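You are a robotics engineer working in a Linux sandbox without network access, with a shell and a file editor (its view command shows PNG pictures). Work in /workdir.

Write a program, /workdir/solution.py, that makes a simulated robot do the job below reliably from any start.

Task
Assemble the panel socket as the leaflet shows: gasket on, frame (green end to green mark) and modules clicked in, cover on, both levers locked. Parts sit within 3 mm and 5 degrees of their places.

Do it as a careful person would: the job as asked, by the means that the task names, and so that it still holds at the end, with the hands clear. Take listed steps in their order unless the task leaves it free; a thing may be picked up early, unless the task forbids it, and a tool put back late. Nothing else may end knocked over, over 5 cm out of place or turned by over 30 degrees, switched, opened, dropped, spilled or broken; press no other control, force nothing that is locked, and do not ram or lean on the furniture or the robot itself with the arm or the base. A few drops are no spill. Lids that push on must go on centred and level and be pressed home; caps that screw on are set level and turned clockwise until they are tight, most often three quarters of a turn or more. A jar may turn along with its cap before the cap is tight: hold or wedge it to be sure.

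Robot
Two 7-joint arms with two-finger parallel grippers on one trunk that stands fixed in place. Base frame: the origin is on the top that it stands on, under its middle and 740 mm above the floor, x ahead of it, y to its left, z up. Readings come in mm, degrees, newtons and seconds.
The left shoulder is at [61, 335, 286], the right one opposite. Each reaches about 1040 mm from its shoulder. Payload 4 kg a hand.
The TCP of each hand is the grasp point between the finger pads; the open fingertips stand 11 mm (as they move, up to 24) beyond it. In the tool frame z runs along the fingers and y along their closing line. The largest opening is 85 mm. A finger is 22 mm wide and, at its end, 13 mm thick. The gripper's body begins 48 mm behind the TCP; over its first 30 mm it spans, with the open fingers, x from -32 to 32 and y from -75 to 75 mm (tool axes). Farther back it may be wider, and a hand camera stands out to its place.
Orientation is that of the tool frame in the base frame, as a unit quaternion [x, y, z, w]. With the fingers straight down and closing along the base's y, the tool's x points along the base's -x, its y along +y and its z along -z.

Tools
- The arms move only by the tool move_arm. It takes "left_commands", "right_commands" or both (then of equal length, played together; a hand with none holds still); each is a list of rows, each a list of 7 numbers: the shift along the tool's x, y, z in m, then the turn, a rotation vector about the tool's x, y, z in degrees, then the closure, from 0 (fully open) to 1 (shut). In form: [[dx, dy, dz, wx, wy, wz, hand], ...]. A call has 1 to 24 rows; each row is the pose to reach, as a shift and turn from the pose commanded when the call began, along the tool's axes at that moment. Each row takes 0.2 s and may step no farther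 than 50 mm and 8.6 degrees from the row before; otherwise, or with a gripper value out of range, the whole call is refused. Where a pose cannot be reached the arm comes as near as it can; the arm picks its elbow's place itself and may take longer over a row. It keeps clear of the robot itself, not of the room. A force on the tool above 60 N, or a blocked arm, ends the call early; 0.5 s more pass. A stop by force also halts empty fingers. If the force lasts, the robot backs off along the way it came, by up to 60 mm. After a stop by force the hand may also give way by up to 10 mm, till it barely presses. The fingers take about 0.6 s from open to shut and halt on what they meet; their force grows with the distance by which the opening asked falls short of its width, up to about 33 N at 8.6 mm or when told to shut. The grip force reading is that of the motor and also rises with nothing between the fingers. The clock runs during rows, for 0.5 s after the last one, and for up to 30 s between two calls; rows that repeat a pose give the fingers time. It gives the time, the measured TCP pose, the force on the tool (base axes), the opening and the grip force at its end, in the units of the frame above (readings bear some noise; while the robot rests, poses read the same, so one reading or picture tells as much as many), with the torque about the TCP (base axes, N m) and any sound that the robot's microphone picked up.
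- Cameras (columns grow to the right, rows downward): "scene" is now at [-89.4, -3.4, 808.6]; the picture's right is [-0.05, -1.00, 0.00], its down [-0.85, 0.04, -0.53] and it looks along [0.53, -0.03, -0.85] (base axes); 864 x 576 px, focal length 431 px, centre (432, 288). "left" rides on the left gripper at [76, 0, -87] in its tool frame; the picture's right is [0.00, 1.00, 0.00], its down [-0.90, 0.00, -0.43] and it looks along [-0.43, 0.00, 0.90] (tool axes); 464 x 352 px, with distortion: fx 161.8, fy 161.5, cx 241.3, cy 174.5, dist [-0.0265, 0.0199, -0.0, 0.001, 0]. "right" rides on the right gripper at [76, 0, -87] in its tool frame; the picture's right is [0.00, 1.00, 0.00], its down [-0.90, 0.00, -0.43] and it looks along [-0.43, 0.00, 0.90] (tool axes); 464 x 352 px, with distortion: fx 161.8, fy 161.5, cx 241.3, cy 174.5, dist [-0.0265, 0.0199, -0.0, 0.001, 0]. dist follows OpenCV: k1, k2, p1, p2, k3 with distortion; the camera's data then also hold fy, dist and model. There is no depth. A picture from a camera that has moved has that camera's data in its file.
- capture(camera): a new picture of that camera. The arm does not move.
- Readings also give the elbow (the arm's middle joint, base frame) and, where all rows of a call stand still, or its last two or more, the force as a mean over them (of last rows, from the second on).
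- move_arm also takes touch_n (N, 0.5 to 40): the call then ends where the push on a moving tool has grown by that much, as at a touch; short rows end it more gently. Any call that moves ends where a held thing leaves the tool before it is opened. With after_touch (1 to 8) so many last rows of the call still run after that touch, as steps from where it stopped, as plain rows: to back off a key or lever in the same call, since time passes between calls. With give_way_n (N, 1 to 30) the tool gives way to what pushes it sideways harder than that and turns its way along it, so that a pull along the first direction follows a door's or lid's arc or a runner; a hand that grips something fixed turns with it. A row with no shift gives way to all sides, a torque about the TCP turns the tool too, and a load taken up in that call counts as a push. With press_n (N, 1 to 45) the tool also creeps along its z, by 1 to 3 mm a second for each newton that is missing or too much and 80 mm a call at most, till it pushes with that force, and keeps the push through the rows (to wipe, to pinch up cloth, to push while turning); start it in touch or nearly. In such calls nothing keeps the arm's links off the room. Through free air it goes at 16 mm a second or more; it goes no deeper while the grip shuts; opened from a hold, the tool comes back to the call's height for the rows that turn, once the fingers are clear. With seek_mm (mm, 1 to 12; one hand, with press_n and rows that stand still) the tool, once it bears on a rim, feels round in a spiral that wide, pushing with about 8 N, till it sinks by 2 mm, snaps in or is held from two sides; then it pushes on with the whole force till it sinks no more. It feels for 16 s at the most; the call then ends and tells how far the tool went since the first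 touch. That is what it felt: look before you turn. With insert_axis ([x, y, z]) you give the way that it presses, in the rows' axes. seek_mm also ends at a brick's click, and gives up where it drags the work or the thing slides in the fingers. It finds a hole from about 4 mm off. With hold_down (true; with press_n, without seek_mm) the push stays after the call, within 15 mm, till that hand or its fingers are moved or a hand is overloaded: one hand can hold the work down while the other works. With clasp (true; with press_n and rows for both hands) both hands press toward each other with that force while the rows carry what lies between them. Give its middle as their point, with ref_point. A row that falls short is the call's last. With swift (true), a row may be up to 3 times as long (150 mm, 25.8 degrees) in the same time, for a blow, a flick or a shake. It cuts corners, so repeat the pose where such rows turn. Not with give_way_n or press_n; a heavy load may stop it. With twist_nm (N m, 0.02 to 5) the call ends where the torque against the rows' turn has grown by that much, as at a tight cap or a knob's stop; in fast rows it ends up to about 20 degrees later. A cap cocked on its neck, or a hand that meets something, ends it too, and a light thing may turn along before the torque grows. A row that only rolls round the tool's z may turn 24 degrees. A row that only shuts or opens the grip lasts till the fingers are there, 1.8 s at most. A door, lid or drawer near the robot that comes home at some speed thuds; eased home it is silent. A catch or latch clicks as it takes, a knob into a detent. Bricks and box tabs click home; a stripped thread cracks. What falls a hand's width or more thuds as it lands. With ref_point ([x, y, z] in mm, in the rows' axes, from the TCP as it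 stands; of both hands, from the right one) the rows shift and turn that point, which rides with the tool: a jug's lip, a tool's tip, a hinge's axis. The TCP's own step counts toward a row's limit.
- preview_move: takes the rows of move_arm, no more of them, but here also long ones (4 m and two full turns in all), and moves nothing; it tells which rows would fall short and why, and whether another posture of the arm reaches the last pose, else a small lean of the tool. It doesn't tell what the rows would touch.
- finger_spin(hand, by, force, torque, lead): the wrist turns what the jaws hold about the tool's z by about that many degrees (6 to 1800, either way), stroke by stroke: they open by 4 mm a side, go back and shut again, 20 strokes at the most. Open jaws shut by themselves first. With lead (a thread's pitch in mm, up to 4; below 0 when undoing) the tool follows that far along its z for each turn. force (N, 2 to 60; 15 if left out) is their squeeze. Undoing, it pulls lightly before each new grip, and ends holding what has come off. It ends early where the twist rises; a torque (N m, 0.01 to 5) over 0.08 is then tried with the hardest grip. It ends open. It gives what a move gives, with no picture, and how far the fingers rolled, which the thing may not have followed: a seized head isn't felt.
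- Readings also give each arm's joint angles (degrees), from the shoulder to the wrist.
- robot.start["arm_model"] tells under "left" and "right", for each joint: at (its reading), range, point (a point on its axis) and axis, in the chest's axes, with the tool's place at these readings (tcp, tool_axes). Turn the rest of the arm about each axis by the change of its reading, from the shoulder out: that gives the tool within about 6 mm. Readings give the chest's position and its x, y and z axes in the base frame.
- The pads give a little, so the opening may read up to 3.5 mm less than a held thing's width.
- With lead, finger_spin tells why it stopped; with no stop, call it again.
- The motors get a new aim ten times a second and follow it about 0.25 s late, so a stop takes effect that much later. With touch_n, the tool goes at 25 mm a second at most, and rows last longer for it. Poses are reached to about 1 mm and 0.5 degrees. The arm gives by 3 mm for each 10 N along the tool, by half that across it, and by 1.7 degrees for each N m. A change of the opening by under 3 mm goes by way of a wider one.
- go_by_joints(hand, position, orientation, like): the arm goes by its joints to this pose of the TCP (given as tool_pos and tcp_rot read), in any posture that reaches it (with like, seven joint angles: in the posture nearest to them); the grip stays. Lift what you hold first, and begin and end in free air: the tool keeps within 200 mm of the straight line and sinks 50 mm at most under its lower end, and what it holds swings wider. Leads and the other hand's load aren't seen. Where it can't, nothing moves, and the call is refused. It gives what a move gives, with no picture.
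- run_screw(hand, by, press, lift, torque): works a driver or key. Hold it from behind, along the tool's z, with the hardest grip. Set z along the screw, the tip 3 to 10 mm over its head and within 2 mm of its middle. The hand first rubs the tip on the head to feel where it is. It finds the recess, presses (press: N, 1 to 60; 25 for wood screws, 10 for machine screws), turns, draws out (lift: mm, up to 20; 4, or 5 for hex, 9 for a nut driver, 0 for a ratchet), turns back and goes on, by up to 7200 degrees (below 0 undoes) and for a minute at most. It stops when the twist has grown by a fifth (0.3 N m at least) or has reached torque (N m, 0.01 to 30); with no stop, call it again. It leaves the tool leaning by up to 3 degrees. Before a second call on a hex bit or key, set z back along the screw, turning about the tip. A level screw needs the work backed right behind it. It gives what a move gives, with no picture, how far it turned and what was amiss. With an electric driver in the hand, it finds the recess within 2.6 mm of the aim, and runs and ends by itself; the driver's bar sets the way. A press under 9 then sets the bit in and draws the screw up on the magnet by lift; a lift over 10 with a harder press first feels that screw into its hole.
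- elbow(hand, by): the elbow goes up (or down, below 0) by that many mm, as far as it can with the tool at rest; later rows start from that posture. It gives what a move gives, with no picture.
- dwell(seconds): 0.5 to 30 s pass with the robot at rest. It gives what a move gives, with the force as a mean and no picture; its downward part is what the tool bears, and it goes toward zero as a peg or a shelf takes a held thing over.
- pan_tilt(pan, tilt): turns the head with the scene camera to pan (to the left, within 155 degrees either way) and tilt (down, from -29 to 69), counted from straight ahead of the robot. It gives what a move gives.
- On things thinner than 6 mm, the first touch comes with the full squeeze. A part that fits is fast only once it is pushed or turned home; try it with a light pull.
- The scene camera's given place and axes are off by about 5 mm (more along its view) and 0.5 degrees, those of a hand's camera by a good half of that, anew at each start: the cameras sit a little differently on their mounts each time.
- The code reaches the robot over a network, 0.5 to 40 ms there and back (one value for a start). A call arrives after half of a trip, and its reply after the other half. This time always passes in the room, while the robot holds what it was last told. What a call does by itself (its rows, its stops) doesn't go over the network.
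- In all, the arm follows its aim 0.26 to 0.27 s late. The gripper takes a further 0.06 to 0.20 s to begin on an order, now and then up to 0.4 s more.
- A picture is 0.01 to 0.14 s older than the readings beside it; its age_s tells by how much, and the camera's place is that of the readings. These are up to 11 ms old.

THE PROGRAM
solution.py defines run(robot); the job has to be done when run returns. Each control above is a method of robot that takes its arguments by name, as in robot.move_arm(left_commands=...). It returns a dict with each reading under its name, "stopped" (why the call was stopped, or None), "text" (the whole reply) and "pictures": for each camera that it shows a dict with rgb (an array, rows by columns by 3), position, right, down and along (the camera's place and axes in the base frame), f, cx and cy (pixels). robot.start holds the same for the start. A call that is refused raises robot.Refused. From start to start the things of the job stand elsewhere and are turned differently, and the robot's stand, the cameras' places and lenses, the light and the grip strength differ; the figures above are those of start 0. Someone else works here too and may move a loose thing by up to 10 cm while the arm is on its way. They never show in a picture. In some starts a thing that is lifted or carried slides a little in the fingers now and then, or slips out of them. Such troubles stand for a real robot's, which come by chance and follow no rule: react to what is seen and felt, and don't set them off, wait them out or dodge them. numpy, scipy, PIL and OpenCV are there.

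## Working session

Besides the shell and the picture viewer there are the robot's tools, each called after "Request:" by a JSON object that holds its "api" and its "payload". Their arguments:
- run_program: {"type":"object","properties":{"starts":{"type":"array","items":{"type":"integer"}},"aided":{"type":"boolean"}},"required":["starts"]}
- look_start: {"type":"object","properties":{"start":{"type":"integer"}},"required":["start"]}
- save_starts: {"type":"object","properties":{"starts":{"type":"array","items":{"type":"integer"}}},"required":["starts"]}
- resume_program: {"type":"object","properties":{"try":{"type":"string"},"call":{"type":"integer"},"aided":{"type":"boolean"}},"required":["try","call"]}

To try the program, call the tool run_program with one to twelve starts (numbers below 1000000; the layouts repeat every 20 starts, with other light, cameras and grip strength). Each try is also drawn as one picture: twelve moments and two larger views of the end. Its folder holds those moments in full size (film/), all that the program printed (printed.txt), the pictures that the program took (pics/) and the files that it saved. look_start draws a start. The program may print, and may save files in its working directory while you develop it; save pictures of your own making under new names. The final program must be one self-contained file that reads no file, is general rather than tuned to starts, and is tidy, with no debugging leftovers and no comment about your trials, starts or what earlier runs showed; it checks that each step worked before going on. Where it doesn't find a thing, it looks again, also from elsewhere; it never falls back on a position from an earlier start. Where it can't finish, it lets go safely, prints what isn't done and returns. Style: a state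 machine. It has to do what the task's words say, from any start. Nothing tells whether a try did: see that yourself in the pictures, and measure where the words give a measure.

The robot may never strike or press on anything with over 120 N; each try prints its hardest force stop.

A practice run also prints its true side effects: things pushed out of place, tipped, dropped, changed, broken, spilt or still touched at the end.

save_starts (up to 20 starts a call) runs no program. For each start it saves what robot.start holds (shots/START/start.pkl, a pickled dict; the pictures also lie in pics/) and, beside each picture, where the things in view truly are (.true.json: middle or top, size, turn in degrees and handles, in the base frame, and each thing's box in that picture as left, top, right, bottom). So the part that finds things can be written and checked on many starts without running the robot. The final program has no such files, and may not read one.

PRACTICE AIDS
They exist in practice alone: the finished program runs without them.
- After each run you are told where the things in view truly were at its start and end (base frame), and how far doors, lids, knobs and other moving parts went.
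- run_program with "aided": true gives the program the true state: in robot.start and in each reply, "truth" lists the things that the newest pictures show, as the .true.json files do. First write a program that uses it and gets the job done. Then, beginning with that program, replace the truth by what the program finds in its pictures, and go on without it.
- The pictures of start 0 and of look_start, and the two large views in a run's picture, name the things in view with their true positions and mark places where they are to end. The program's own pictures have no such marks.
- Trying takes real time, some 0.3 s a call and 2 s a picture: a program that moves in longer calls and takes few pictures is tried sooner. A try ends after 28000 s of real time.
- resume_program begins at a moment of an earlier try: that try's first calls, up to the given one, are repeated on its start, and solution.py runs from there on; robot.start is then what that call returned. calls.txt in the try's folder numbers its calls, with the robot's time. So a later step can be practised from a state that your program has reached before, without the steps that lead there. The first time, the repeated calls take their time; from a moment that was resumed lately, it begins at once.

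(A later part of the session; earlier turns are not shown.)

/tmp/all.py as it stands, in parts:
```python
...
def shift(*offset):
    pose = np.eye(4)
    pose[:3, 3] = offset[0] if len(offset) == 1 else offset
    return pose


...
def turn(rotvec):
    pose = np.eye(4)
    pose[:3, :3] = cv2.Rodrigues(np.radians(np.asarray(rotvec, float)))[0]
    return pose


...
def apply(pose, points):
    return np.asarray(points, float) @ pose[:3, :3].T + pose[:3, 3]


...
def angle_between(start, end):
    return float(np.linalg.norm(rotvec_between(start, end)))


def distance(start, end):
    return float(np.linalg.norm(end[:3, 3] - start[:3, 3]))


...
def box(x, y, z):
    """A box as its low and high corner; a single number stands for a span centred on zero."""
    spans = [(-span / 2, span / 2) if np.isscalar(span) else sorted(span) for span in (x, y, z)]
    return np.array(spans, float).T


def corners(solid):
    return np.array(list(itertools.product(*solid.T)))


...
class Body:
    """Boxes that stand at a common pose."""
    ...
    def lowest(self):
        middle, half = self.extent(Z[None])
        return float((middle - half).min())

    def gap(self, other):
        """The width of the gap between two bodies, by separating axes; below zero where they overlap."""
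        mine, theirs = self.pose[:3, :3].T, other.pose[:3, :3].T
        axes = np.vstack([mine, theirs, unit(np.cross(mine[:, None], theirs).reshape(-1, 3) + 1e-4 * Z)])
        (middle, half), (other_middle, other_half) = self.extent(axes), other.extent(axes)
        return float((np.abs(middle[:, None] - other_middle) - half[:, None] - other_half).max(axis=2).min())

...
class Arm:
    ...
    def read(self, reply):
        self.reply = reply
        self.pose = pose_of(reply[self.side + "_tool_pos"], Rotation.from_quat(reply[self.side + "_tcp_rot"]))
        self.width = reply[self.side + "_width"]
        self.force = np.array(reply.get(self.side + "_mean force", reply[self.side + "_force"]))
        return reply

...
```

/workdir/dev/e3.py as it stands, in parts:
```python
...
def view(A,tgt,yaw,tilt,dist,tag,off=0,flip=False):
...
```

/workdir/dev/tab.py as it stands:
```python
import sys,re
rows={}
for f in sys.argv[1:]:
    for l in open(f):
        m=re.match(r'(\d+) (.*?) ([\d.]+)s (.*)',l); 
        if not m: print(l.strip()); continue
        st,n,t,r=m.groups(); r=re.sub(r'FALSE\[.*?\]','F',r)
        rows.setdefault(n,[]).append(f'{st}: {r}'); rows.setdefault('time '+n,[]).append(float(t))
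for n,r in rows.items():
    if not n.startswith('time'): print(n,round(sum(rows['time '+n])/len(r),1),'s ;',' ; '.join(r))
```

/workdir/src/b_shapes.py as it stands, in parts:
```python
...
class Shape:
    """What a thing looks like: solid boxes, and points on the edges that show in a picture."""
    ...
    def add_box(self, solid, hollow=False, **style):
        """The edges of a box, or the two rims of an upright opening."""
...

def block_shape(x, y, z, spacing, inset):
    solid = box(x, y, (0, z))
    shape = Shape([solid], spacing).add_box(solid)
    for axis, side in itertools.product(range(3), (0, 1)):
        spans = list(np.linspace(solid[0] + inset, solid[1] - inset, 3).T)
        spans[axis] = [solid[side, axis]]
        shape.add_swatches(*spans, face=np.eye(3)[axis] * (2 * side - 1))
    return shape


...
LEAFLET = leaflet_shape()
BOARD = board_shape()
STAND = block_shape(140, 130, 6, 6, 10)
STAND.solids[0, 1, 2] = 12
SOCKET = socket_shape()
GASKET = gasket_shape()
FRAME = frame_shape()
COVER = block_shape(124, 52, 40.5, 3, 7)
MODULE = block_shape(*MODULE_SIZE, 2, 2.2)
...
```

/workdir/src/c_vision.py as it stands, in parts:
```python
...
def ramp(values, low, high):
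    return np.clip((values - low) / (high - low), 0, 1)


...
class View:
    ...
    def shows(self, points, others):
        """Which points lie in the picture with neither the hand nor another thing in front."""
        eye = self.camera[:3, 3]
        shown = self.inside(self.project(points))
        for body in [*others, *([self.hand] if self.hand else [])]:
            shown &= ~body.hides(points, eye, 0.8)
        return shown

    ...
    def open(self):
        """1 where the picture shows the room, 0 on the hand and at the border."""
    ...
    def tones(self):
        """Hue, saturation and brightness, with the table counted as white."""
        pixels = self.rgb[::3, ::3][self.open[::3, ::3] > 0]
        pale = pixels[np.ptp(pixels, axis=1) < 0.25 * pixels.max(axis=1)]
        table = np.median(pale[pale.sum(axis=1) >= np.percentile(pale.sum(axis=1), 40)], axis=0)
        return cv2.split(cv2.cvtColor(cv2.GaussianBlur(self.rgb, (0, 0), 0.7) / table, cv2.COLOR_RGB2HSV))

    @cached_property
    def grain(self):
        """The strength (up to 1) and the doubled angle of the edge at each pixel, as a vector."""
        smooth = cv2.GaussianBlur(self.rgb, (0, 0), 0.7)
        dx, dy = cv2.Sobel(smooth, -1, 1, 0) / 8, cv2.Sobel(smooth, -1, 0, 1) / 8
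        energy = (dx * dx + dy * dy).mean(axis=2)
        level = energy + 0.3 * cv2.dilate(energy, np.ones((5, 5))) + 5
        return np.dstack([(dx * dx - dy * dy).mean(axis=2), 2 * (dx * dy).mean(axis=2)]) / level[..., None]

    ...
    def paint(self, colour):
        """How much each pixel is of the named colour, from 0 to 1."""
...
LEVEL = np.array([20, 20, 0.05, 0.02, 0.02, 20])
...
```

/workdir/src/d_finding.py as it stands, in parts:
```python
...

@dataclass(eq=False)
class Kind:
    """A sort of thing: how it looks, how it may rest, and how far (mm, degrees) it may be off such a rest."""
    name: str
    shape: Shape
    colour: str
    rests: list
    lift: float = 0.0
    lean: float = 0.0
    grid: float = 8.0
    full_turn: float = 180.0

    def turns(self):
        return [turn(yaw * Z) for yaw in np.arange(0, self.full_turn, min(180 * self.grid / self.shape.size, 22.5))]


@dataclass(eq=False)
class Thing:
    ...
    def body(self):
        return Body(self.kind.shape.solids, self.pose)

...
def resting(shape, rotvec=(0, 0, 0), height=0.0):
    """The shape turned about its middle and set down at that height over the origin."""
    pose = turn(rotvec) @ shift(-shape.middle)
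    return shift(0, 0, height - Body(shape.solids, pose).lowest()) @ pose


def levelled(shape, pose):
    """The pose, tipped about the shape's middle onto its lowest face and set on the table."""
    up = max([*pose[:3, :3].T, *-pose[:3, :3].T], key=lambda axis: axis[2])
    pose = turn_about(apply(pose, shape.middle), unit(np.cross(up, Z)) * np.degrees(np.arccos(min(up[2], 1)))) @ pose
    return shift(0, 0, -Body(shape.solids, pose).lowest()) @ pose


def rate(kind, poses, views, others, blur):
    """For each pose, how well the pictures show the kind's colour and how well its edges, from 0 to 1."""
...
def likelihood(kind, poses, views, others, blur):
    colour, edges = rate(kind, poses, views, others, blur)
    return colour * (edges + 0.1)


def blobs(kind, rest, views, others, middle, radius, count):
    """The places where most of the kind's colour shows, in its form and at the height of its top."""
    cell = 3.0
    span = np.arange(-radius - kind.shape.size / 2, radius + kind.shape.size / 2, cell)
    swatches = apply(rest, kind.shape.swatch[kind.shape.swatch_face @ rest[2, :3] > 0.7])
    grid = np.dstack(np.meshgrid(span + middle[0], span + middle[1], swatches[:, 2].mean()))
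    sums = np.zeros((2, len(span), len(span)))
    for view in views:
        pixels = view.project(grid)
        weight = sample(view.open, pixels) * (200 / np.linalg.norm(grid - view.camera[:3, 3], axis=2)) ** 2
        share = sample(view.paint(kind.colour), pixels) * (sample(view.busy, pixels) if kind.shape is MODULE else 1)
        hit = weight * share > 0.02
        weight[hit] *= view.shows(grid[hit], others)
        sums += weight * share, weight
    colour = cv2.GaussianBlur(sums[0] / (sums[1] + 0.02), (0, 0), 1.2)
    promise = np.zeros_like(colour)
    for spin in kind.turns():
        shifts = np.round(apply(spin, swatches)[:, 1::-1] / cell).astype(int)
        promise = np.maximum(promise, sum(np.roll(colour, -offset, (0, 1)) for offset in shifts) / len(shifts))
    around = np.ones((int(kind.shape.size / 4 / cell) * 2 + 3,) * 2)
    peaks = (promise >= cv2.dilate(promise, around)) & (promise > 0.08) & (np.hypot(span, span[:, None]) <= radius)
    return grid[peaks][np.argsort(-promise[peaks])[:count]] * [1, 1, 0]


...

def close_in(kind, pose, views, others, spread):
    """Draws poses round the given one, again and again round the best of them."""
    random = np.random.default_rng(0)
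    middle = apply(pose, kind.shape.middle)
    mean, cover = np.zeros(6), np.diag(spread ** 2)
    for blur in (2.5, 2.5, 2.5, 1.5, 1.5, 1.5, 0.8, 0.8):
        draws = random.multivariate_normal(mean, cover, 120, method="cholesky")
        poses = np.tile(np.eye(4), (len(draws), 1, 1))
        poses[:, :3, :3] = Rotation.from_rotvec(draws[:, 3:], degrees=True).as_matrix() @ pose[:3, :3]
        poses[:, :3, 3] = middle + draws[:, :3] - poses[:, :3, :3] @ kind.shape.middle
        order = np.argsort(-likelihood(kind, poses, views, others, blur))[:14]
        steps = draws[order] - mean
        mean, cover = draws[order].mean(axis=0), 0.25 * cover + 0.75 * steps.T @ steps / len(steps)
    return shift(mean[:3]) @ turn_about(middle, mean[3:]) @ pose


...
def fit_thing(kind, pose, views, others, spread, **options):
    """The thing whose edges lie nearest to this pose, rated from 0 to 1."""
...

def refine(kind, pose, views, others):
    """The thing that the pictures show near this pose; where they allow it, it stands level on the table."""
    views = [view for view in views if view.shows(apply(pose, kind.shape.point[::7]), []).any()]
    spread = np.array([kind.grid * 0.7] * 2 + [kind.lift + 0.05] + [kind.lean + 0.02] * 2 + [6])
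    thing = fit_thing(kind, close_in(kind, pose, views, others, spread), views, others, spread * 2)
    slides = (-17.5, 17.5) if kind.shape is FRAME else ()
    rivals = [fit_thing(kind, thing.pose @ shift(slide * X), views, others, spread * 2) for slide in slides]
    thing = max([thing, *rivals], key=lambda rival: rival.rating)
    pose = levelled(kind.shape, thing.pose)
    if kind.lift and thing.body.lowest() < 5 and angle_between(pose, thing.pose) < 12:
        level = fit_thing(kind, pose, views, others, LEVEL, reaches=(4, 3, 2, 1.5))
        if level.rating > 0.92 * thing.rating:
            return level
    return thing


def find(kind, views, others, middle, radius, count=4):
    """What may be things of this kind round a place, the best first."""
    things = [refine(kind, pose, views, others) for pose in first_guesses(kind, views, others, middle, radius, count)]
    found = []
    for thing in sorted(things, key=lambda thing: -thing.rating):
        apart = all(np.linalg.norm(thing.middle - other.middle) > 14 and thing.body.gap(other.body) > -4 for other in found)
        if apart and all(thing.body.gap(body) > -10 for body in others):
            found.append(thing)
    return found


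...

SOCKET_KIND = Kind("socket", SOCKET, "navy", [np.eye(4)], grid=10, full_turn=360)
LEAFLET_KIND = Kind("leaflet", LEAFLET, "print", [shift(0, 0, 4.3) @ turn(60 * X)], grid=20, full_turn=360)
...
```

View /workdir/dev/v.png

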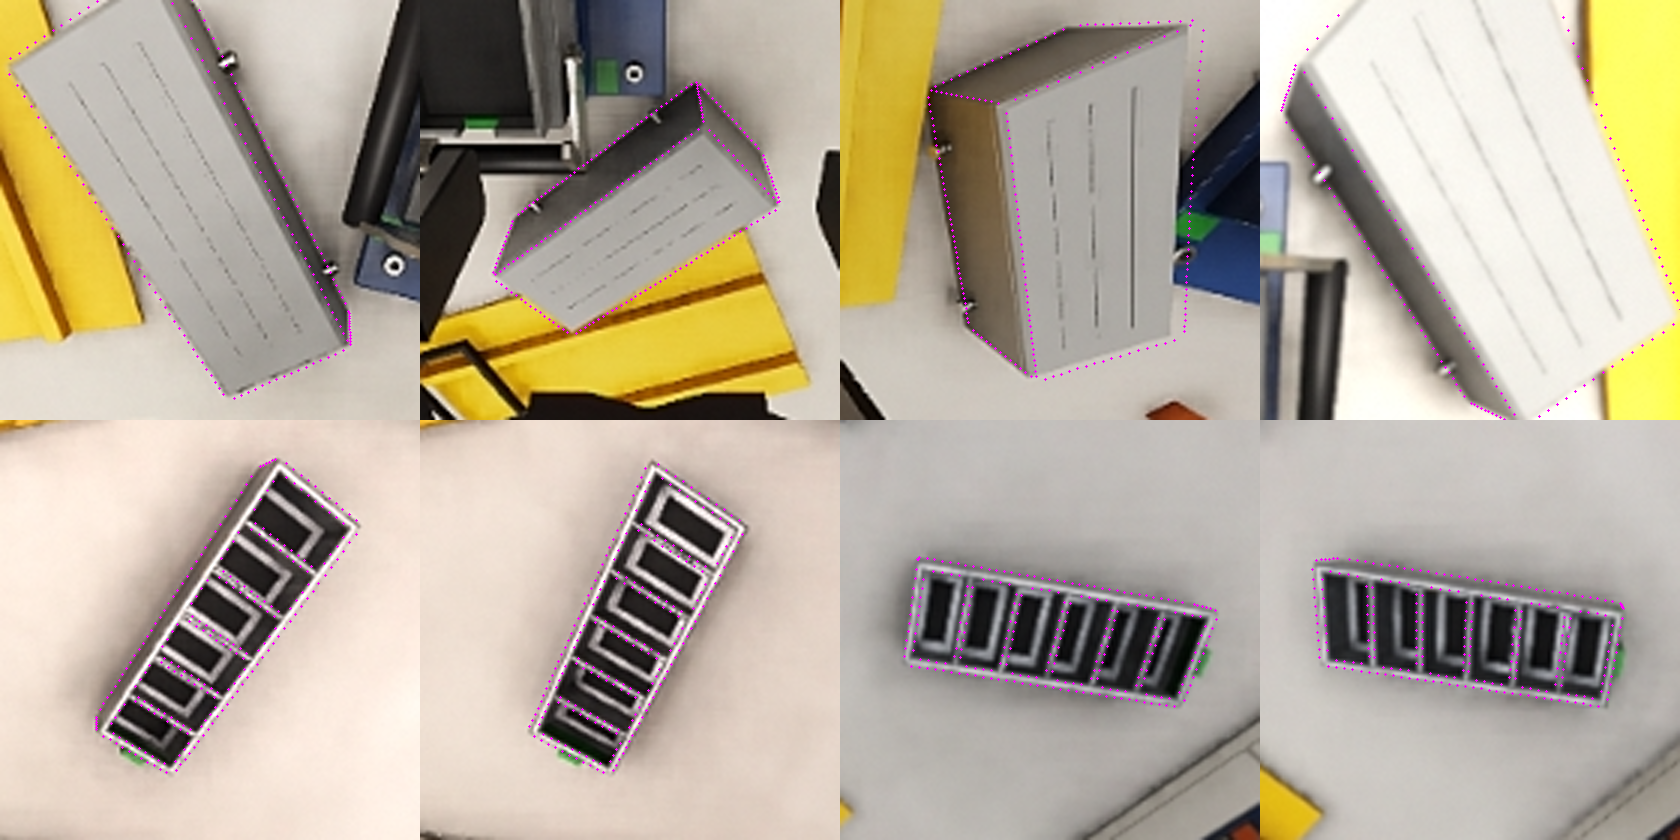

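```bash
cd /workdir; python3 - <<'E'
p='src/b_shapes.py'; t=open(p).read()
t=t.replace('''STAND = block_shape(140, 130, 6, 6, 10)
STAND.solids[0, 1, 2] = 12
''','''STAND = block_shape(140, 130, 6, 6, 10, ribs=6)
''').replace("block_shape(124, 52, 40.5, 3, 7)","block_shape(124, 52, 38.2, 3, 7)")
t=t.replace('''def block_shape(x, y, z, spacing, inset):
    solid = box(x, y, (0, z))
    shape = Shape([solid], spacing).add_box(solid)
''','''def block_shape(x, y, z, spacing, inset, ribs=0):
    solid = box(x, y, (0, z))
    shape = Shape([solid] + [box(x - 25, y - 25, (z, z + ribs))] * (ribs > 0), spacing).add_box(solid)
''')
open(p,'w').write(t)
p='src/c_vision.py'; t=open(p).read()
t=t.replace('''        return cv2.split(cv2.cvtColor(cv2.GaussianBlur(self.rgb, (0, 0), 0.7) / table, cv2.COLOR_RGB2HSV))
''','''        smooth = cv2.GaussianBlur(self.rgb, (0, 0), 0.7)
        hue, saturation, brightness = cv2.split(cv2.cvtColor(smooth / table, cv2.COLOR_RGB2HSV))
        glare = 0.13 * ramp(table.min(), 236, 252) * (smooth.max(axis=2) < 252)
        return hue, saturation, brightness * (1 - glare)
''')
t=t.replace('''            else:
                hues,''','''            elif colour == "barred":
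                share = ramp(cv2.GaussianBlur(self.paint("black"), (0, 0), 3), 0.1, 0.35) * ramp(self.busy, -0.1, 0.1)
            else:
                hues,''').replace(" * ramp(self.busy, -0.1, 0.1)"," * self.paint(\"print\")")
open(p,'w').write(t)
p='src/d_finding.py'; t=open(p).read()
a=t.index('@dataclass(eq=False)\nclass Kind'); b=t.index('@dataclass(eq=False)\nclass Thing')
t=t[:a]+'''@dataclass(eq=False)
class Kind:
    """A sort of thing: how it looks, and how it may rest."""
    name: str
    shape: Shape
    colour: str
    grid: float  # the step of the search for it
    rests: tuple = (np.eye(4),)  # its poses on the table
    floors: tuple = ()  # the heights at which it may stand level, if it is a loose part
    rolls: tuple = (0,)  # how it may lean on something else
    full_turn: float = 180.0

    def turns(self):
        return np.arange(0, self.full_turn, min(180 * self.grid / self.shape.size, 22.5))


'''+t[b:]
t=t.replace('''def levelled(shape, pose):
    """The pose, tipped about the shape's middle onto its lowest face and set on the table."""''','''def levelled(shape, pose, floor=0.0):
    """The pose, tipped about the shape's middle onto its lowest face and set down at that height."""''').replace("shift(0, 0, -Body(shape.solids, pose).lowest()) @ pose\n\n\ndef rate","shift(0, 0, floor - Body(shape.solids, pose).lowest()) @ pose\n\n\ndef rate")
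t=t.replace('''    return colour * (edges + 0.1)
''','''    lowest = (poses[:, 2, :3] @ corners(kind.shape.solids[0]).T).min(axis=1) + poses[:, 2, 3]
    return colour * (edges + 0.1) * (ramp(lowest, -10, -2) if kind.floors else 1)
''')
a=t.index("    promise = np.zeros_like(colour)"); b=t.index('def close_in')
t=t[:a]+'''    reach = int(kind.shape.size / cell)
    padded = np.pad(colour, reach)
    matches = []
    for yaw in kind.turns():
        shifts = np.round(apply(turn(yaw * Z), swatches)[:, :2] / cell).astype(int) + reach
        matches.append(sum(padded[y:y + len(span), x:x + len(span)] for x, y in shifts) / len(shifts))
    promise = np.max(matches, axis=0)
    around = np.ones((int(kind.shape.size / 4 / cell) * 2 + 3,) * 2)
    peaks = (promise >= cv2.dilate(promise, around)) & (promise > 0.08) & (np.hypot(span, span[:, None]) <= radius)
    order = np.argsort(-promise[peaks])[:count]
    return grid[peaks][order] * [1, 1, 0]


def first_guesses(kind, views, others, middle, radius, count):
    """Round each blob, the likeliest poses on a coarse grid of places and turns; the best ones first."""
    steps = [shift(x * kind.grid, y * kind.grid, 0) for x in range(-2, 3) for y in range(-2, 3) if abs(x * y) < 4]
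    guesses = []
    for rest in kind.rests:
        pattern = np.array([step @ turn(yaw * Z) for step in steps for yaw in kind.turns()])
        for place in blobs(kind, rest, views, others, middle, radius, 2 * count):
            scores = likelihood(kind, shift(place) @ pattern @ rest, views, others, 2.5)
            best = shift(place) @ pattern[np.argmax(scores)]
            for roll in kind.rolls:
                rolled = resting(kind.shape, roll * X, rest[2, 3]) if roll else rest
                poses = best @ np.array(steps) @ rolled
                scores = likelihood(kind, poses, views, others, 2.5)
                guesses.append((scores.max(), poses[np.argmax(scores)]))
    guesses.sort(key=lambda guess: -guess[0])
    return [pose for score, pose in guesses[:count] if score > max(0.1, 0.4 * guesses[0][0])]


'''+t[b:]
t=t.replace("    colour = cv2.GaussianBlur(sums[0] / (sums[1] + 0.02), (0, 0), 1.2)","    colour = cv2.GaussianBlur(sums[0] / (sums[1] + 0.02), (0, 0), 1.2).astype(np.float32)")
a=t.index('def refine'); b=t.index('def find(')
t=t[:a]+'''def refine(kind, pose, views, others):
    """The thing that the pictures show near this pose; unless they show it leaning, it stands level."""
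    views = [view for view in views if view.shows(apply(pose, kind.shape.point[::7]), []).any()]
    spread = np.array([kind.grid * 0.7] * 2 + ([5, 6, 6, 6] if kind.floors else [0.05, 0.02, 0.02, 6]))
    thing = fit_thing(kind, close_in(kind, pose, views, others, spread), views, others, spread * 1.5)
    slides = (-17.5, 17.5) if kind.shape is FRAME else ()
    rivals = [fit_thing(kind, thing.pose @ shift(slide * X), views, others, spread * 1.5) for slide in slides]
    thing = max([thing, *rivals], key=lambda rival: rival.rating)
    if not kind.floors:
        return thing
    propped = any(thing.body.gap(body) < 3 for body in others)
    floor = min(kind.floors, key=lambda floor: abs(floor - thing.body.lowest())) if propped else 0
    pose = levelled(kind.shape, thing.pose, floor)
    if distance(pose, thing.pose) < 12 and angle_between(pose, thing.pose) < 20:
        level = fit_thing(kind, pose, views, others, LEVEL, reaches=(4, 3, 2, 1.5))
        if level.rating > (0.9 if propped else 0.6) * thing.rating:
            return level
    return thing


'''+t[b:]
a=t.index('SOCKET_KIND =')
t=t[:a]+'''SOCKET_KIND = Kind("socket", SOCKET, "navy", 10, full_turn=360)
LEAFLET_KIND = Kind("leaflet", LEAFLET, "print", 20, (shift(0, 0, 4.3) @ turn(60 * X),))
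BOARD_KIND = Kind("board", BOARD, "yellow", 12)
STAND_KIND = Kind("stand", STAND, "slate", 12)
GASKET_KIND = Kind("gasket", GASKET, "black", 6, (shift(0, 0, 9),), floors=(0, 14))
FRAME_KIND = Kind("frame", FRAME, "barred", 6, (shift(0, 0, 4),), floors=(0, 14), rolls=(0, -20, 20))
COVER_KIND = Kind("cover", COVER, "grey", 7, (shift(0, 0, 4),), floors=(0, 14), rolls=(0, -16, 16))
MODULE_KINDS = {colour: Kind(colour + " module", MODULE, colour, 5, (np.eye(4), resting(MODULE, 90 * Y)), floors=(0, 6))
                for colour in ("orange", "yellow", "blue", "purple", "white")}
'''
open(p,'w').write(t)
E
cat > dev/both.sh <<'E'
cd /workdir; export OMP_NUM_THREADS=1 OPENBLAS_NUM_THREADS=1; (python3 dev/$1.py $2 0,3,10,2,4,5 > /tmp/a.txt &  python3 dev/$1.py $2 7,8,13,14,15,16 > /tmp/b.txt; wait); python3 dev/tab.py /tmp/a.txt /tmp/b.txt
E
chmod +x dev/both.sh; dev/both.sh t3 cover,white,frame,gasket; echo NEAR; dev/both.sh t5 | grep -E "^(cover|frame|white|gasket|blue)"
```

```text
frame 6.6 s ; 0: 0.69 d2.1,z-0,y0,t0 ; 3: 0.61 d2.1,z-2,y-0,t5 | 0.14 F ; 10: 0.63 d2.2,z-3,y0,t-4 ; 2: 0.82 d0.4,z-0,y0,t0 ; 4: 0.62 d1.0,z-0,y-0,t0 | 0.21 F ; 5: 0.63 d0.8,z-0,y1,t0 | 0.16 F ; 7: 0.84 d1.2,z-2,y-0,t1 | 0.18 F ; 8: 0.74 d1.7,z-1,y0,t1 | 0.25 F ; 13: 0.71 d1.6,z0,y-0,t4 | 0.10 F ; 14: 0.68 d1.1,z-0,y-0,t3 | 0.21 F ; 15: 0.63 d1.3,z-2,y-0,t5 | 0.17 F ; 16: 0.66 d1.8,z-2,y0,t1 | 0.19 F
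cover 5.7 s ; 0: 0.75 d0.5,z-2,y0,t-1 | 0.00 F ; 3: 0.69 d1.7,z-1,y0,t-0 ; 10: 0.80 d0.8,z-2,y-0,t0 ; 2: 0.10 F ; 4: 0.75 d0.2,z0,y-0,t-1 ; 5: 0.86 d0.3,z-1,y0,t0 | 0.00 F ; 7: 0.72 d0.5,z-2,y0,t-1 ; 8: 0.86 d0.6,z-1,y0,t-0 ; 13: 0.82 d0.4,z-1,y0,t-0 ; 14: 0.82 d0.5,z-0,y-0,t-1 ; 15: 0.73 d0.6,z-2,y0,t1 ; 16: 0.68 d0.5,z-1,y0,t0
gasket 3.7 s ; 0: 0.73 d0.7,z-1,y-0,t0 | 0.00 F ; 3: 0.74 d1.0,z-1,y0,t0 | 0.13 F ; 10: 0.79 d0.3,z-1,y0,t0 | 0.00 F ; 2: 0.87 d0.6,z-1,y-0,t0 | 0.11 F ; 4: 0.52 d0.3,z-0,y-0,t0 | 0.08 F ; 5: 0.83 d0.5,z-1,y0,t0 | 0.00 F ; 7: 0.94 d0.6,z-2,y0,t0 | 0.28 F ; 8: 0.88 d0.5,z-1,y-0,t0 | 0.08 F ; 13: 0.88 d0.2,z-1,y0,t0 | 0.07 F ; 14: 0.81 d0.4,z-1,y-0,t0 ; 15: 0.78 d0.4,z-0,y0,t0 | 0.07 F ; 16: 0.72 d0.9,z-1,y-0,t0 | 0.00 F
white module 10.5 s ; 0: 0.68 d0.6,z0,y4,t0 | 0.48 d0.2,z-0,y1,t0 | 0.01 F ; 3: 0.74 d1.1,z0,y-64,t-0 | 0.59 d2.1,z-0,y-1,t0 | 0.14 F ; 10: 0.63 d0.9,z-0,y-3,t0 | 0.60 d1.2,z-0,y1,t0 | 0.10 F ; 2: 0.78 d0.3,z-0,y0,t0 | 0.72 d0.5,z-0,y-0,t0 | 0.30 F ; 4: 0.69 d0.6,z-0,y1,t0 | 0.67 d0.6,z-0,y1,t0 | 0.05 F ; 5: 0.80 d1.2,z-0,y1,t0 | 0.76 d0.5,z-0,y1,t0 | 0.12 F ; 7: 0.75 d0.9,z-0,y-0,t0 | 0.70 d0.1,z-0,y1,t0 | 0.19 F ; 8: 0.81 d0.5,z-0,y0,t0 | 0.70 d0.2,z-0,y1,t0 | 0.06 F ; 13: 0.88 d0.4,z-0,y-1,t0 | 0.77 d1.3,z-0,y-0,t0 | 0.08 F ; 14: 0.81 d0.3,z-0,y1,t0 | 0.78 d0.2,z-0,y1,t0 | 0.36 F ; 15: 0.76 d0.7,z-0,y-1,t0 | 0.75 d0.2,z-0,y0,t0 | 0.15 F ; 16: 0.73 d1.1,z-0,y0,t0 | 0.60 d0.5,z-0,y-3,t0 | 0.12 F
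NEAR
gasket 0.9 s ; 0: 0.93 d0.7,z-2,y-0,t2 ; 3: 0.85 d0.4,z-1,y1,t0 ; 10: 0.86 d0.9,z-1,y0,t0 ; 2: 0.87 d0.3,z-1,y-0,t0 ; 4: 0.80 d1.0,z-1,y-0,t0 ; 5: 0.88 d0.4,z-1,y0,t0 ; 7: 0.94 d0.2,z-2,y0,t1 ; 8: 0.84 d0.5,z-1,y-0,t0 ; 13: 0.88 d0.3,z-1,y0,t0 ; 14: 0.84 d0.6,z-1,y-0,t0 ; 15: 0.85 d0.5,z-1,y0,t0 ; 16: 0.85 d0.4,z-1,y-0,t0
cover 1.7 s ; 0: 0.90 d1.1,z-1,y0,t-0 ; 3: 0.76 d1.1,z-2,y0,t-2 ; 10: 0.81 d0.5,z-2,y-0,t0 ; 2:  ; 4: 0.71 d2.1,z-1,y0,t0 ; 5: 0.93 d0.2,z-1,y0,t1 ; 7: 0.76 d0.4,z-1,y-0,t0 ; 8: 0.92 d0.5,z-1,y0,t0 ; 13: 0.90 d0.7,z-1,y0,t0 ; 14: 0.83 d0.6,z-1,y-0,t-0 ; 15: 0.79 d1.0,z-4,y1,t-3 ; 16: 0.89 d0.1,z-1,y0,t0
frame 2.7 s ; 0: 0.81 d1.5,z-0,y0,t0 g0.19/0.00 ; 3: 0.68 d1.5,z-3,y-0,t1 g0.52/0.00 ; 10: 0.79 d1.0,z-1,y-0,t-2 g0.21/0.00 ; 2: 0.82 d1.4,z0,y-0,t0 g0.24/0.00 ; 4: 0.71 d0.8,z-0,y-0,t0 g0.07/0.00 ; 5: 0.79 d1.0,z-0,y1,t0 g0.26/0.00 ; 7: 0.77 d1.7,z-0,y-0,t0 g0.19/0.00 ; 8: 0.76 d2.1,z-1,y-0,t1 g0.45/0.00 ; 13: 0.73 d1.4,z-1,y-1,t1 g0.09/0.00 ; 14: 0.72 d1.4,z-0,y-0,t1 g0.34/0.00 ; 15: 0.81 d1.6,z-1,y0,t-1 g0.11/0.00 ; 16: 0.83 d1.3,z-1,y0,t-0 g0.21/0.00
white module 1.3 s ; 0: 0.73 d0.9,z-0,y-1,t0 h0.18/- ; 0: 0.27 d6.5,z-0,y-27,t0 h0.15/- ; 3: 0.81 d0.1,z0,y-26,t-0 h-/- ; 3: 0.71 d0.8,z0,y2,t0 h0.14/- ; 10: 0.56 d0.5,z-0,y0,t0 h0.09/- ; 10: 0.50 d4.7,z-0,y2,t0 h0.11/- ; 2: 0.78 d0.5,z-0,y0,t0 h0.22/- ; 2: 0.80 d0.6,z-0,y1,t0 h0.20/- ; 4: 0.74 d0.7,z-0,y0,t0 h0.08/- ; 4: 0.73 d0.5,z-0,y-0,t0 h0.08/- ; 5: 0.65 d0.6,z-0,y0,t0 h0.14/- ; 5: 0.52 d0.4,z-0,y5,t0 h0.13/- ; 7: 0.76 d0.8,z-0,y-1,t0 h0.20/- ; 7: 0.70 d0.6,z-0,y-0,t0 h0.21/- ; 8: 0.57 d4.3,z-2,y0,t12 h0.15/- ; 8: 0.64 d0.6,z-0,y-3,t0 h0.14/- ; 13: 0.74 d0.5,z-0,y-1,t0 h0.16/- ; 13: 0.68 d0.7,z-0,y-1,t0 h0.14/- ; 14: 0.73 d0.9,z-0,y1,t0 h0.13/- ; 14: 0.64 d0.1,z-0,y2,t0 h0.13/- ; 15: 0.72 d0.8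,z-0,y-1,t0 h0.12/- ; 15: 0.60 d4.6,z2,y3,t12 h0.12/- ; 16: 0.68 d0.4,z-0,y1,t0 h0.12/- ; 16: 0.69 d0.4,z-0,y0,t0 h0.11/-
blue module 1.0 s ; 0: 0.70 d0.9,z-0,y0,t0 h0.29/- ; 3: 0.58 d0.5,z-0,y-1,t0 h0.28/- ; 10: 0.50 d0.5,z0,y-1,t0 h0.30/- ; 2: 0.69 d0.4,z-0,y1,t0 h0.32/- ; 4: 0.63 d1.1,z0,y-0,t0 h0.19/- ; 5: 0.66 d0.4,z-0,y-0,t0 h0.25/- ; 7: 0.57 d0.2,z-0,y1,t0 h0.33/- ; 8: 0.66 d0.0,z-0,y-0,t0 h0.25/- ; 13: 0.67 d0.3,z-0,y1,t0 h0.27/- ; 14: 0.70 d0.2,z0,y2,t0 h0.25/- ; 15: 0.85 d0.5,z0,y0,t-0 h-/- ; 16: 0.72 d0.2,z0,y-1,t0 h0.23/-
```

```bash
cd /workdir; ls; ls src dev; wc -l src/*.py dev/*.py; cat src/a_geometry.py src/b_shapes.py
```

```text
__pycache__
dev
pics
runs
shots
solution.py
src
start0
dev:
ba.py
both.sh
build.sh
c1.py
dbg.py
e1.py
e2.py
e3.py
e4.py
lib0.py
m2.py
meas.py
ov.py
ov0.png
ov1.png
ov2.png
ov3.png
ov4.png
sheet.py
show.py
t1.py
t2.py
t3.py
t4.py
t5.py
t6.py
tab.py
table.py
truth.py
v.png
v2.png
v3.png
x1.py
x2.py
x3.py
x4.py
x5.py

src:
a_geometry.py
b_shapes.py
c_vision.py
d_finding.py
e_arm.py
   129 src/a_geometry.py
   152 src/b_shapes.py
   245 src/c_vision.py
   239 src/d_finding.py
   136 src/e_arm.py
    99 dev/ba.py
    77 dev/c1.py
    28 dev/dbg.py
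    15 dev/e1.py
    33 dev/e2.py
    57 dev/e3.py
    24 dev/e4.py
    40 dev/lib0.py
    27 dev/m2.py
    30 dev/meas.py
    19 dev/ov.py
    12 dev/sheet.py
    41 dev/show.py
    32 dev/t1.py
    22 dev/t2.py
    27 dev/t3.py
    21 dev/t4.py
    17 dev/t5.py
    19 dev/t6.py
    10 dev/tab.py
     5 dev/table.py
    26 dev/truth.py
    34 dev/x1.py
    27 dev/x2.py
    34 dev/x3.py
    46 dev/x4.py
    22 dev/x5.py
  1745 total
import itertools
from dataclasses import dataclass
from functools import cached_property

import cv2
import numpy as np
from scipy.spatial.transform import Rotation

# ======================================================================== geometry
# Poses are 4x4 matrices; lengths are in mm and angles in degrees.

X, Y, Z = np.eye(3)


def shift(*offset):
    pose = np.eye(4)
    pose[:3, 3] = offset[0] if len(offset) == 1 else offset
    return pose


def pose_of(position, rotation):
    pose = shift(position)
    pose[:3, :3] = rotation.as_matrix()
    return pose


def turn(rotvec):
    pose = np.eye(4)
    pose[:3, :3] = cv2.Rodrigues(np.radians(np.asarray(rotvec, float)))[0]
    return pose


def turn_about(point, rotvec):
    return shift(point) @ turn(rotvec) @ shift(-np.asarray(point, float))


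def flat(x, y, z, yaw):
    return shift(x, y, z) @ turn(yaw * Z)


def inverse(pose):
    result = np.eye(4)
    result[:3, :3] = pose[:3, :3].T
    result[:3, 3] = -pose[:3, 3] @ pose[:3, :3]
    return result


def apply(pose, points):
    return np.asarray(points, float) @ pose[:3, :3].T + pose[:3, 3]


def rotvec_between(start, end):
    """The turn from one pose to another, about the base's axes."""
    return Rotation.from_matrix(end[:3, :3] @ start[:3, :3].T).as_rotvec(degrees=True)


def angle_between(start, end):
    return float(np.linalg.norm(rotvec_between(start, end)))


def distance(start, end):
    return float(np.linalg.norm(end[:3, 3] - start[:3, 3]))


def blend(start, end, share):
    pose = turn(share * rotvec_between(start, end)) @ start
    pose[:3, 3] = (1 - share) * start[:3, 3] + share * end[:3, 3]
    return pose


def at_height(pose, height):
    return shift(0, 0, height - pose[2, 3]) @ pose


def yaw_of(pose):
    return float(np.degrees(np.arctan2(pose[1, 0], pose[0, 0])))


def tilt_of(pose):
    return float(np.degrees(np.arccos(np.clip(pose[2, 2], -1, 1))))


def unit(vector):
    return vector / (np.linalg.norm(vector, axis=-1, keepdims=True) + 1e-9)


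def box(x, y, z):
    """A box as its low and high corner; a single number stands for a span centred on zero."""
    spans = [(-span / 2, span / 2) if np.isscalar(span) else sorted(span) for span in (x, y, z)]
    return np.array(spans, float).T


def corners(solid):
    return np.array(list(itertools.product(*solid.T)))


@dataclass(eq=False)
class Body:
    """Boxes that stand at a common pose."""
    solids: np.ndarray
    pose: np.ndarray

    def extent(self, axes):
        """The middle and the half length of each box along each of the axes."""
        middle = apply(self.pose, self.solids.mean(axis=1)) @ axes.T
        return middle, (self.solids[:, 1] - self.solids[:, 0]) / 2 @ np.abs(axes @ self.pose[:3, :3]).T

    def lowest(self):
        middle, half = self.extent(Z[None])
        return float((middle - half).min())

    def gap(self, other):
        """The width of the gap between two bodies, by separating axes; below zero where they overlap."""
        mine, theirs = self.pose[:3, :3].T, other.pose[:3, :3].T
        axes = np.vstack([mine, theirs, unit(np.cross(mine[:, None], theirs).reshape(-1, 3) + 1e-4 * Z)])
        (middle, half), (other_middle, other_half) = self.extent(axes), other.extent(axes)
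        return float((np.abs(middle[:, None] - other_middle) - half[:, None] - other_half).max(axis=2).min())

    def hides(self, points, eye, margin):
        """Which points the body, grown by the margin, hides from the eye."""
        back = inverse(self.pose)
        local = apply(back, points)[:, None]
        ray = apply(back, eye) - local
        ray[np.abs(ray) < 1e-6] = 1e-6
        low = (self.solids[:, 0] - margin - local) / ray
        high = (self.solids[:, 1] + margin - local) / ray
        enter, leave = np.minimum(low, high).max(axis=2), np.maximum(low, high).min(axis=2)
        return ((enter < leave) & (leave > 0) & (enter < 1)).any(axis=1)


# ======================================================================== shapes
# Each shape has its origin under its middle, with z up.

class Shape:
    """What a thing looks like: solid boxes, and points on the edges that show in a picture."""

    def __init__(self, solids, spacing):
        self.solids = np.array(solids)
        self.spacing = spacing
        low, high = self.solids[:, 0].min(axis=0), self.solids[:, 1].max(axis=0)
        self.middle, self.size = (low + high) / 2, max(high - low)
        self.point, self.along, self.inward = (np.zeros((0, 3)) for _ in range(3))
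        self.faces = np.zeros((0, 2, 3))
        self.contrast = np.zeros(0)
        self.outline_only = np.zeros(0, bool)
        self.swatch = np.zeros((0, 3))
        self.swatch_face = np.zeros((0, 3))

    def add_swatches(self, xs, ys, zs, face=Z):
        """Points of a face at which the thing's colour shows."""
        points = np.array(list(itertools.product(xs, ys, zs)), float)
        self.swatch = np.vstack([self.swatch, points])
        self.swatch_face = np.vstack([self.swatch_face, [face] * len(points)])
        return self

    def add_edge(self, start, end, faces, inward, contrast=0, outline_only=False):
        """contrast is 1 where the inward side is the brighter one, -1 where it is darker, else 0."""
        start, end = np.array(start, float), np.array(end, float)
        count = max(1, round(np.linalg.norm(end - start) / self.spacing) - 1)
        shares = np.arange(1, count + 1)[:, None] / (count + 1)
        self.point = np.vstack([self.point, start + shares * (end - start)])
        self.along = np.vstack([self.along, [unit(end - start)] * count])
        self.inward = np.vstack([self.inward, [inward] * count])
        self.faces = np.vstack([self.faces, [faces] * count])
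        self.contrast = np.append(self.contrast, [contrast] * count)
        self.outline_only = np.append(self.outline_only, [outline_only] * count)

    def add_box(self, solid, hollow=False, **style):
        """The edges of a box, or the two rims of an upright opening."""
        for axis, (a, b) in itertools.product(range(3), itertools.product((0, 1), repeat=2)):
            if hollow and axis == 2:
                continue
            i, j = [k for k in range(3) if k != axis]
            ends = solid.copy()
            ends[:, i], ends[:, j] = solid[a, i], solid[b, j]
            faces = np.array([np.eye(3)[i] * (2 * a - 1) * (-1 if hollow else 1), np.eye(3)[j] * (2 * b - 1)])
            self.add_edge(*ends, faces, -faces.sum(axis=0), **style)
        return self

    def add_rectangle(self, x, y, z, contrast=0, pose=np.eye(4)):
        """A mark on a face, or the mouth of a pocket."""
        (x0, y0, _), (x1, y1, _) = box(x, y, 0)
        ring = apply(pose, [(x0, y0, z), (x1, y0, z), (x1, y1, z), (x0, y1, z)])
        for start, end in zip(ring, np.roll(ring, -1, axis=0)):
            up = pose[:3, 2]
            self.add_edge(start, end, [up, up], np.cross(up, unit(end - start)), contrast)
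        return self


SLOT_X = (np.arange(6) - 2.5) * 17.5
MARK_Y, MARK_Z = -45.8, 12.8
SHOULDER_Z, COLLAR_Z = 62.0, 75.0
PIVOT_X, PIVOT_Z = 40.0, 52.0
LEVER_BAR = np.array([42.6, 0.0, -3.0])
LEVER_SWING = 45.0
MODULE_SIZE = np.array([15.0, 30.0, 34.0])
FRAME_HEIGHT = 22.0


def socket_shape():
    solids = [box(150, 120, (0, 11)), box(134, 62, (0, 36)), box(124, 52, (0, SHOULDER_Z))]
    for end in (-1, 1):
        solids += [box((end * 55.2, end * 58), 44, (0, COLLAR_Z - 2)),
                   box(116, (end * 18.8, end * 22), (0, COLLAR_Z - 2)),
                   box((end * 77, end * 89), 60, (43, 55))]
        for side in (-1, 1):
            solids += [box((end * 33, end * 89), (side * 26, side * 30.5), (43, 62)),
                       box((end * 58, end * 78), (side * 26, side * 33), (55, 79))]
    shape = Shape(solids, 2.5)
    shape.add_rectangle(149.1, 119.2, 10.7, contrast=-1)
    shape.add_rectangle(109.8, 37.0, 73.2, contrast=-1)
    for x in SLOT_X:
        shape.add_rectangle((x - 7.2, x + 7.2), (MARK_Y - 7.1, MARK_Y + 7.1), MARK_Z, contrast=1)
    return shape.add_swatches(np.linspace(-65, 65, 7), (-56, 42, 53), [11])


def gasket_shape():
    solids = [box((end * 58.4, end * 62), 52, (0, 5)) for end in (-1, 1)]
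    solids += [box(124, (side * 22.4, side * 26), (0, 5)) for side in (-1, 1)]
    shape = Shape(solids, 3)
    shape.add_box(box(124, 52, (0, 5)), contrast=-1, outline_only=True)
    shape.add_box(box(116.8, 44.8, (0, 5)), hollow=True, contrast=-1, outline_only=True)
    shape.add_swatches(np.linspace(-50, 50, 6), (-24.2, 24.2), [4])
    return shape.add_swatches((-60.2, 60.2), (-14, 0, 14), [4])


def frame_shape():
    body = box(108.6, 36.6, (0, FRAME_HEIGHT))
    shape = Shape([body], 3).add_box(body, outline_only=True)
    for x in SLOT_X:
        shape.add_rectangle((x - 7.7, x + 7.7), 31, FRAME_HEIGHT - 0.3, contrast=-1)
    return shape.add_swatches(SLOT_X, (-9, 0, 9), [FRAME_HEIGHT])


def block_shape(x, y, z, spacing, inset, ribs=0):
    solid = box(x, y, (0, z))
    shape = Shape([solid] + [box(x - 25, y - 25, (z, z + ribs))] * (ribs > 0), spacing).add_box(solid)
    for axis, side in itertools.product(range(3), (0, 1)):
        spans = list(np.linspace(solid[0] + inset, solid[1] - inset, 3).T)
        spans[axis] = [solid[side, axis]]
        shape.add_swatches(*spans, face=np.eye(3)[axis] * (2 * side - 1))
    return shape


def board_shape():
    shape = Shape([box(144, 230, (0, 4)), box((-40, -32), 230, (0, 14)), box((32, 40), 230, (0, 14))], 6)
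    return shape.add_rectangle(144, 230, 3).add_swatches((-60, -20, 20, 60), np.linspace(-103, 103, 6), [4])


def leaflet_shape():
    """In the frame of its leaning face, from the middle of its lower edge."""
    shape = Shape([box(424, (-2, 299), (-60, 0)), box(424, (0, 190), (-170, 0))], 8).add_rectangle(420, (0, 297), 0)
    return shape.add_swatches(np.linspace(-185, 185, 8), np.linspace(25, 275, 6), [0])


LEAFLET = leaflet_shape()
BOARD = board_shape()
STAND = block_shape(140, 130, 6, 6, 10, ribs=6)
SOCKET = socket_shape()
GASKET = gasket_shape()
FRAME = frame_shape()
COVER = block_shape(124, 52, 38.2, 3, 7)
MODULE = block_shape(*MODULE_SIZE, 2, 2.2)


def fingertip_reach(width):
    """How far the fingertips stand beyond the TCP at this opening."""
    return float(np.sqrt(57.5 ** 2 - (width / 2 - 5.7) ** 2) - 33.2)


def gripper_solids(width):
    """The hand in the tool frame; the two fingertips come first."""
    tip, pad = fingertip_reach(width), width / 2
    layers = [(22, 0, 13, tip - 38, tip), (27, 5, 21, tip - 45, tip - 24), (30, 2, 32, tip - 60, tip - 39)]
    solids = [box(x, (side * (pad + inner), side * (pad + outer)), (back, front))
              for x, inner, outer, back, front in layers for side in (-1, 1)]
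    solids += [box(40, (side * max(pad - 12, 0), side * (pad + 32)), (-90, tip - 50)) for side in (-1, 1)]
    solids += [box(40, 136, (-90, -50)), box(76, 90, (-140, -64)),
               box((38, 98), 36, (-125, -70)), box((0, 88), 100, (-180, -130)), box(90, 90, (-350, -140))]
    return np.array(solids)
```

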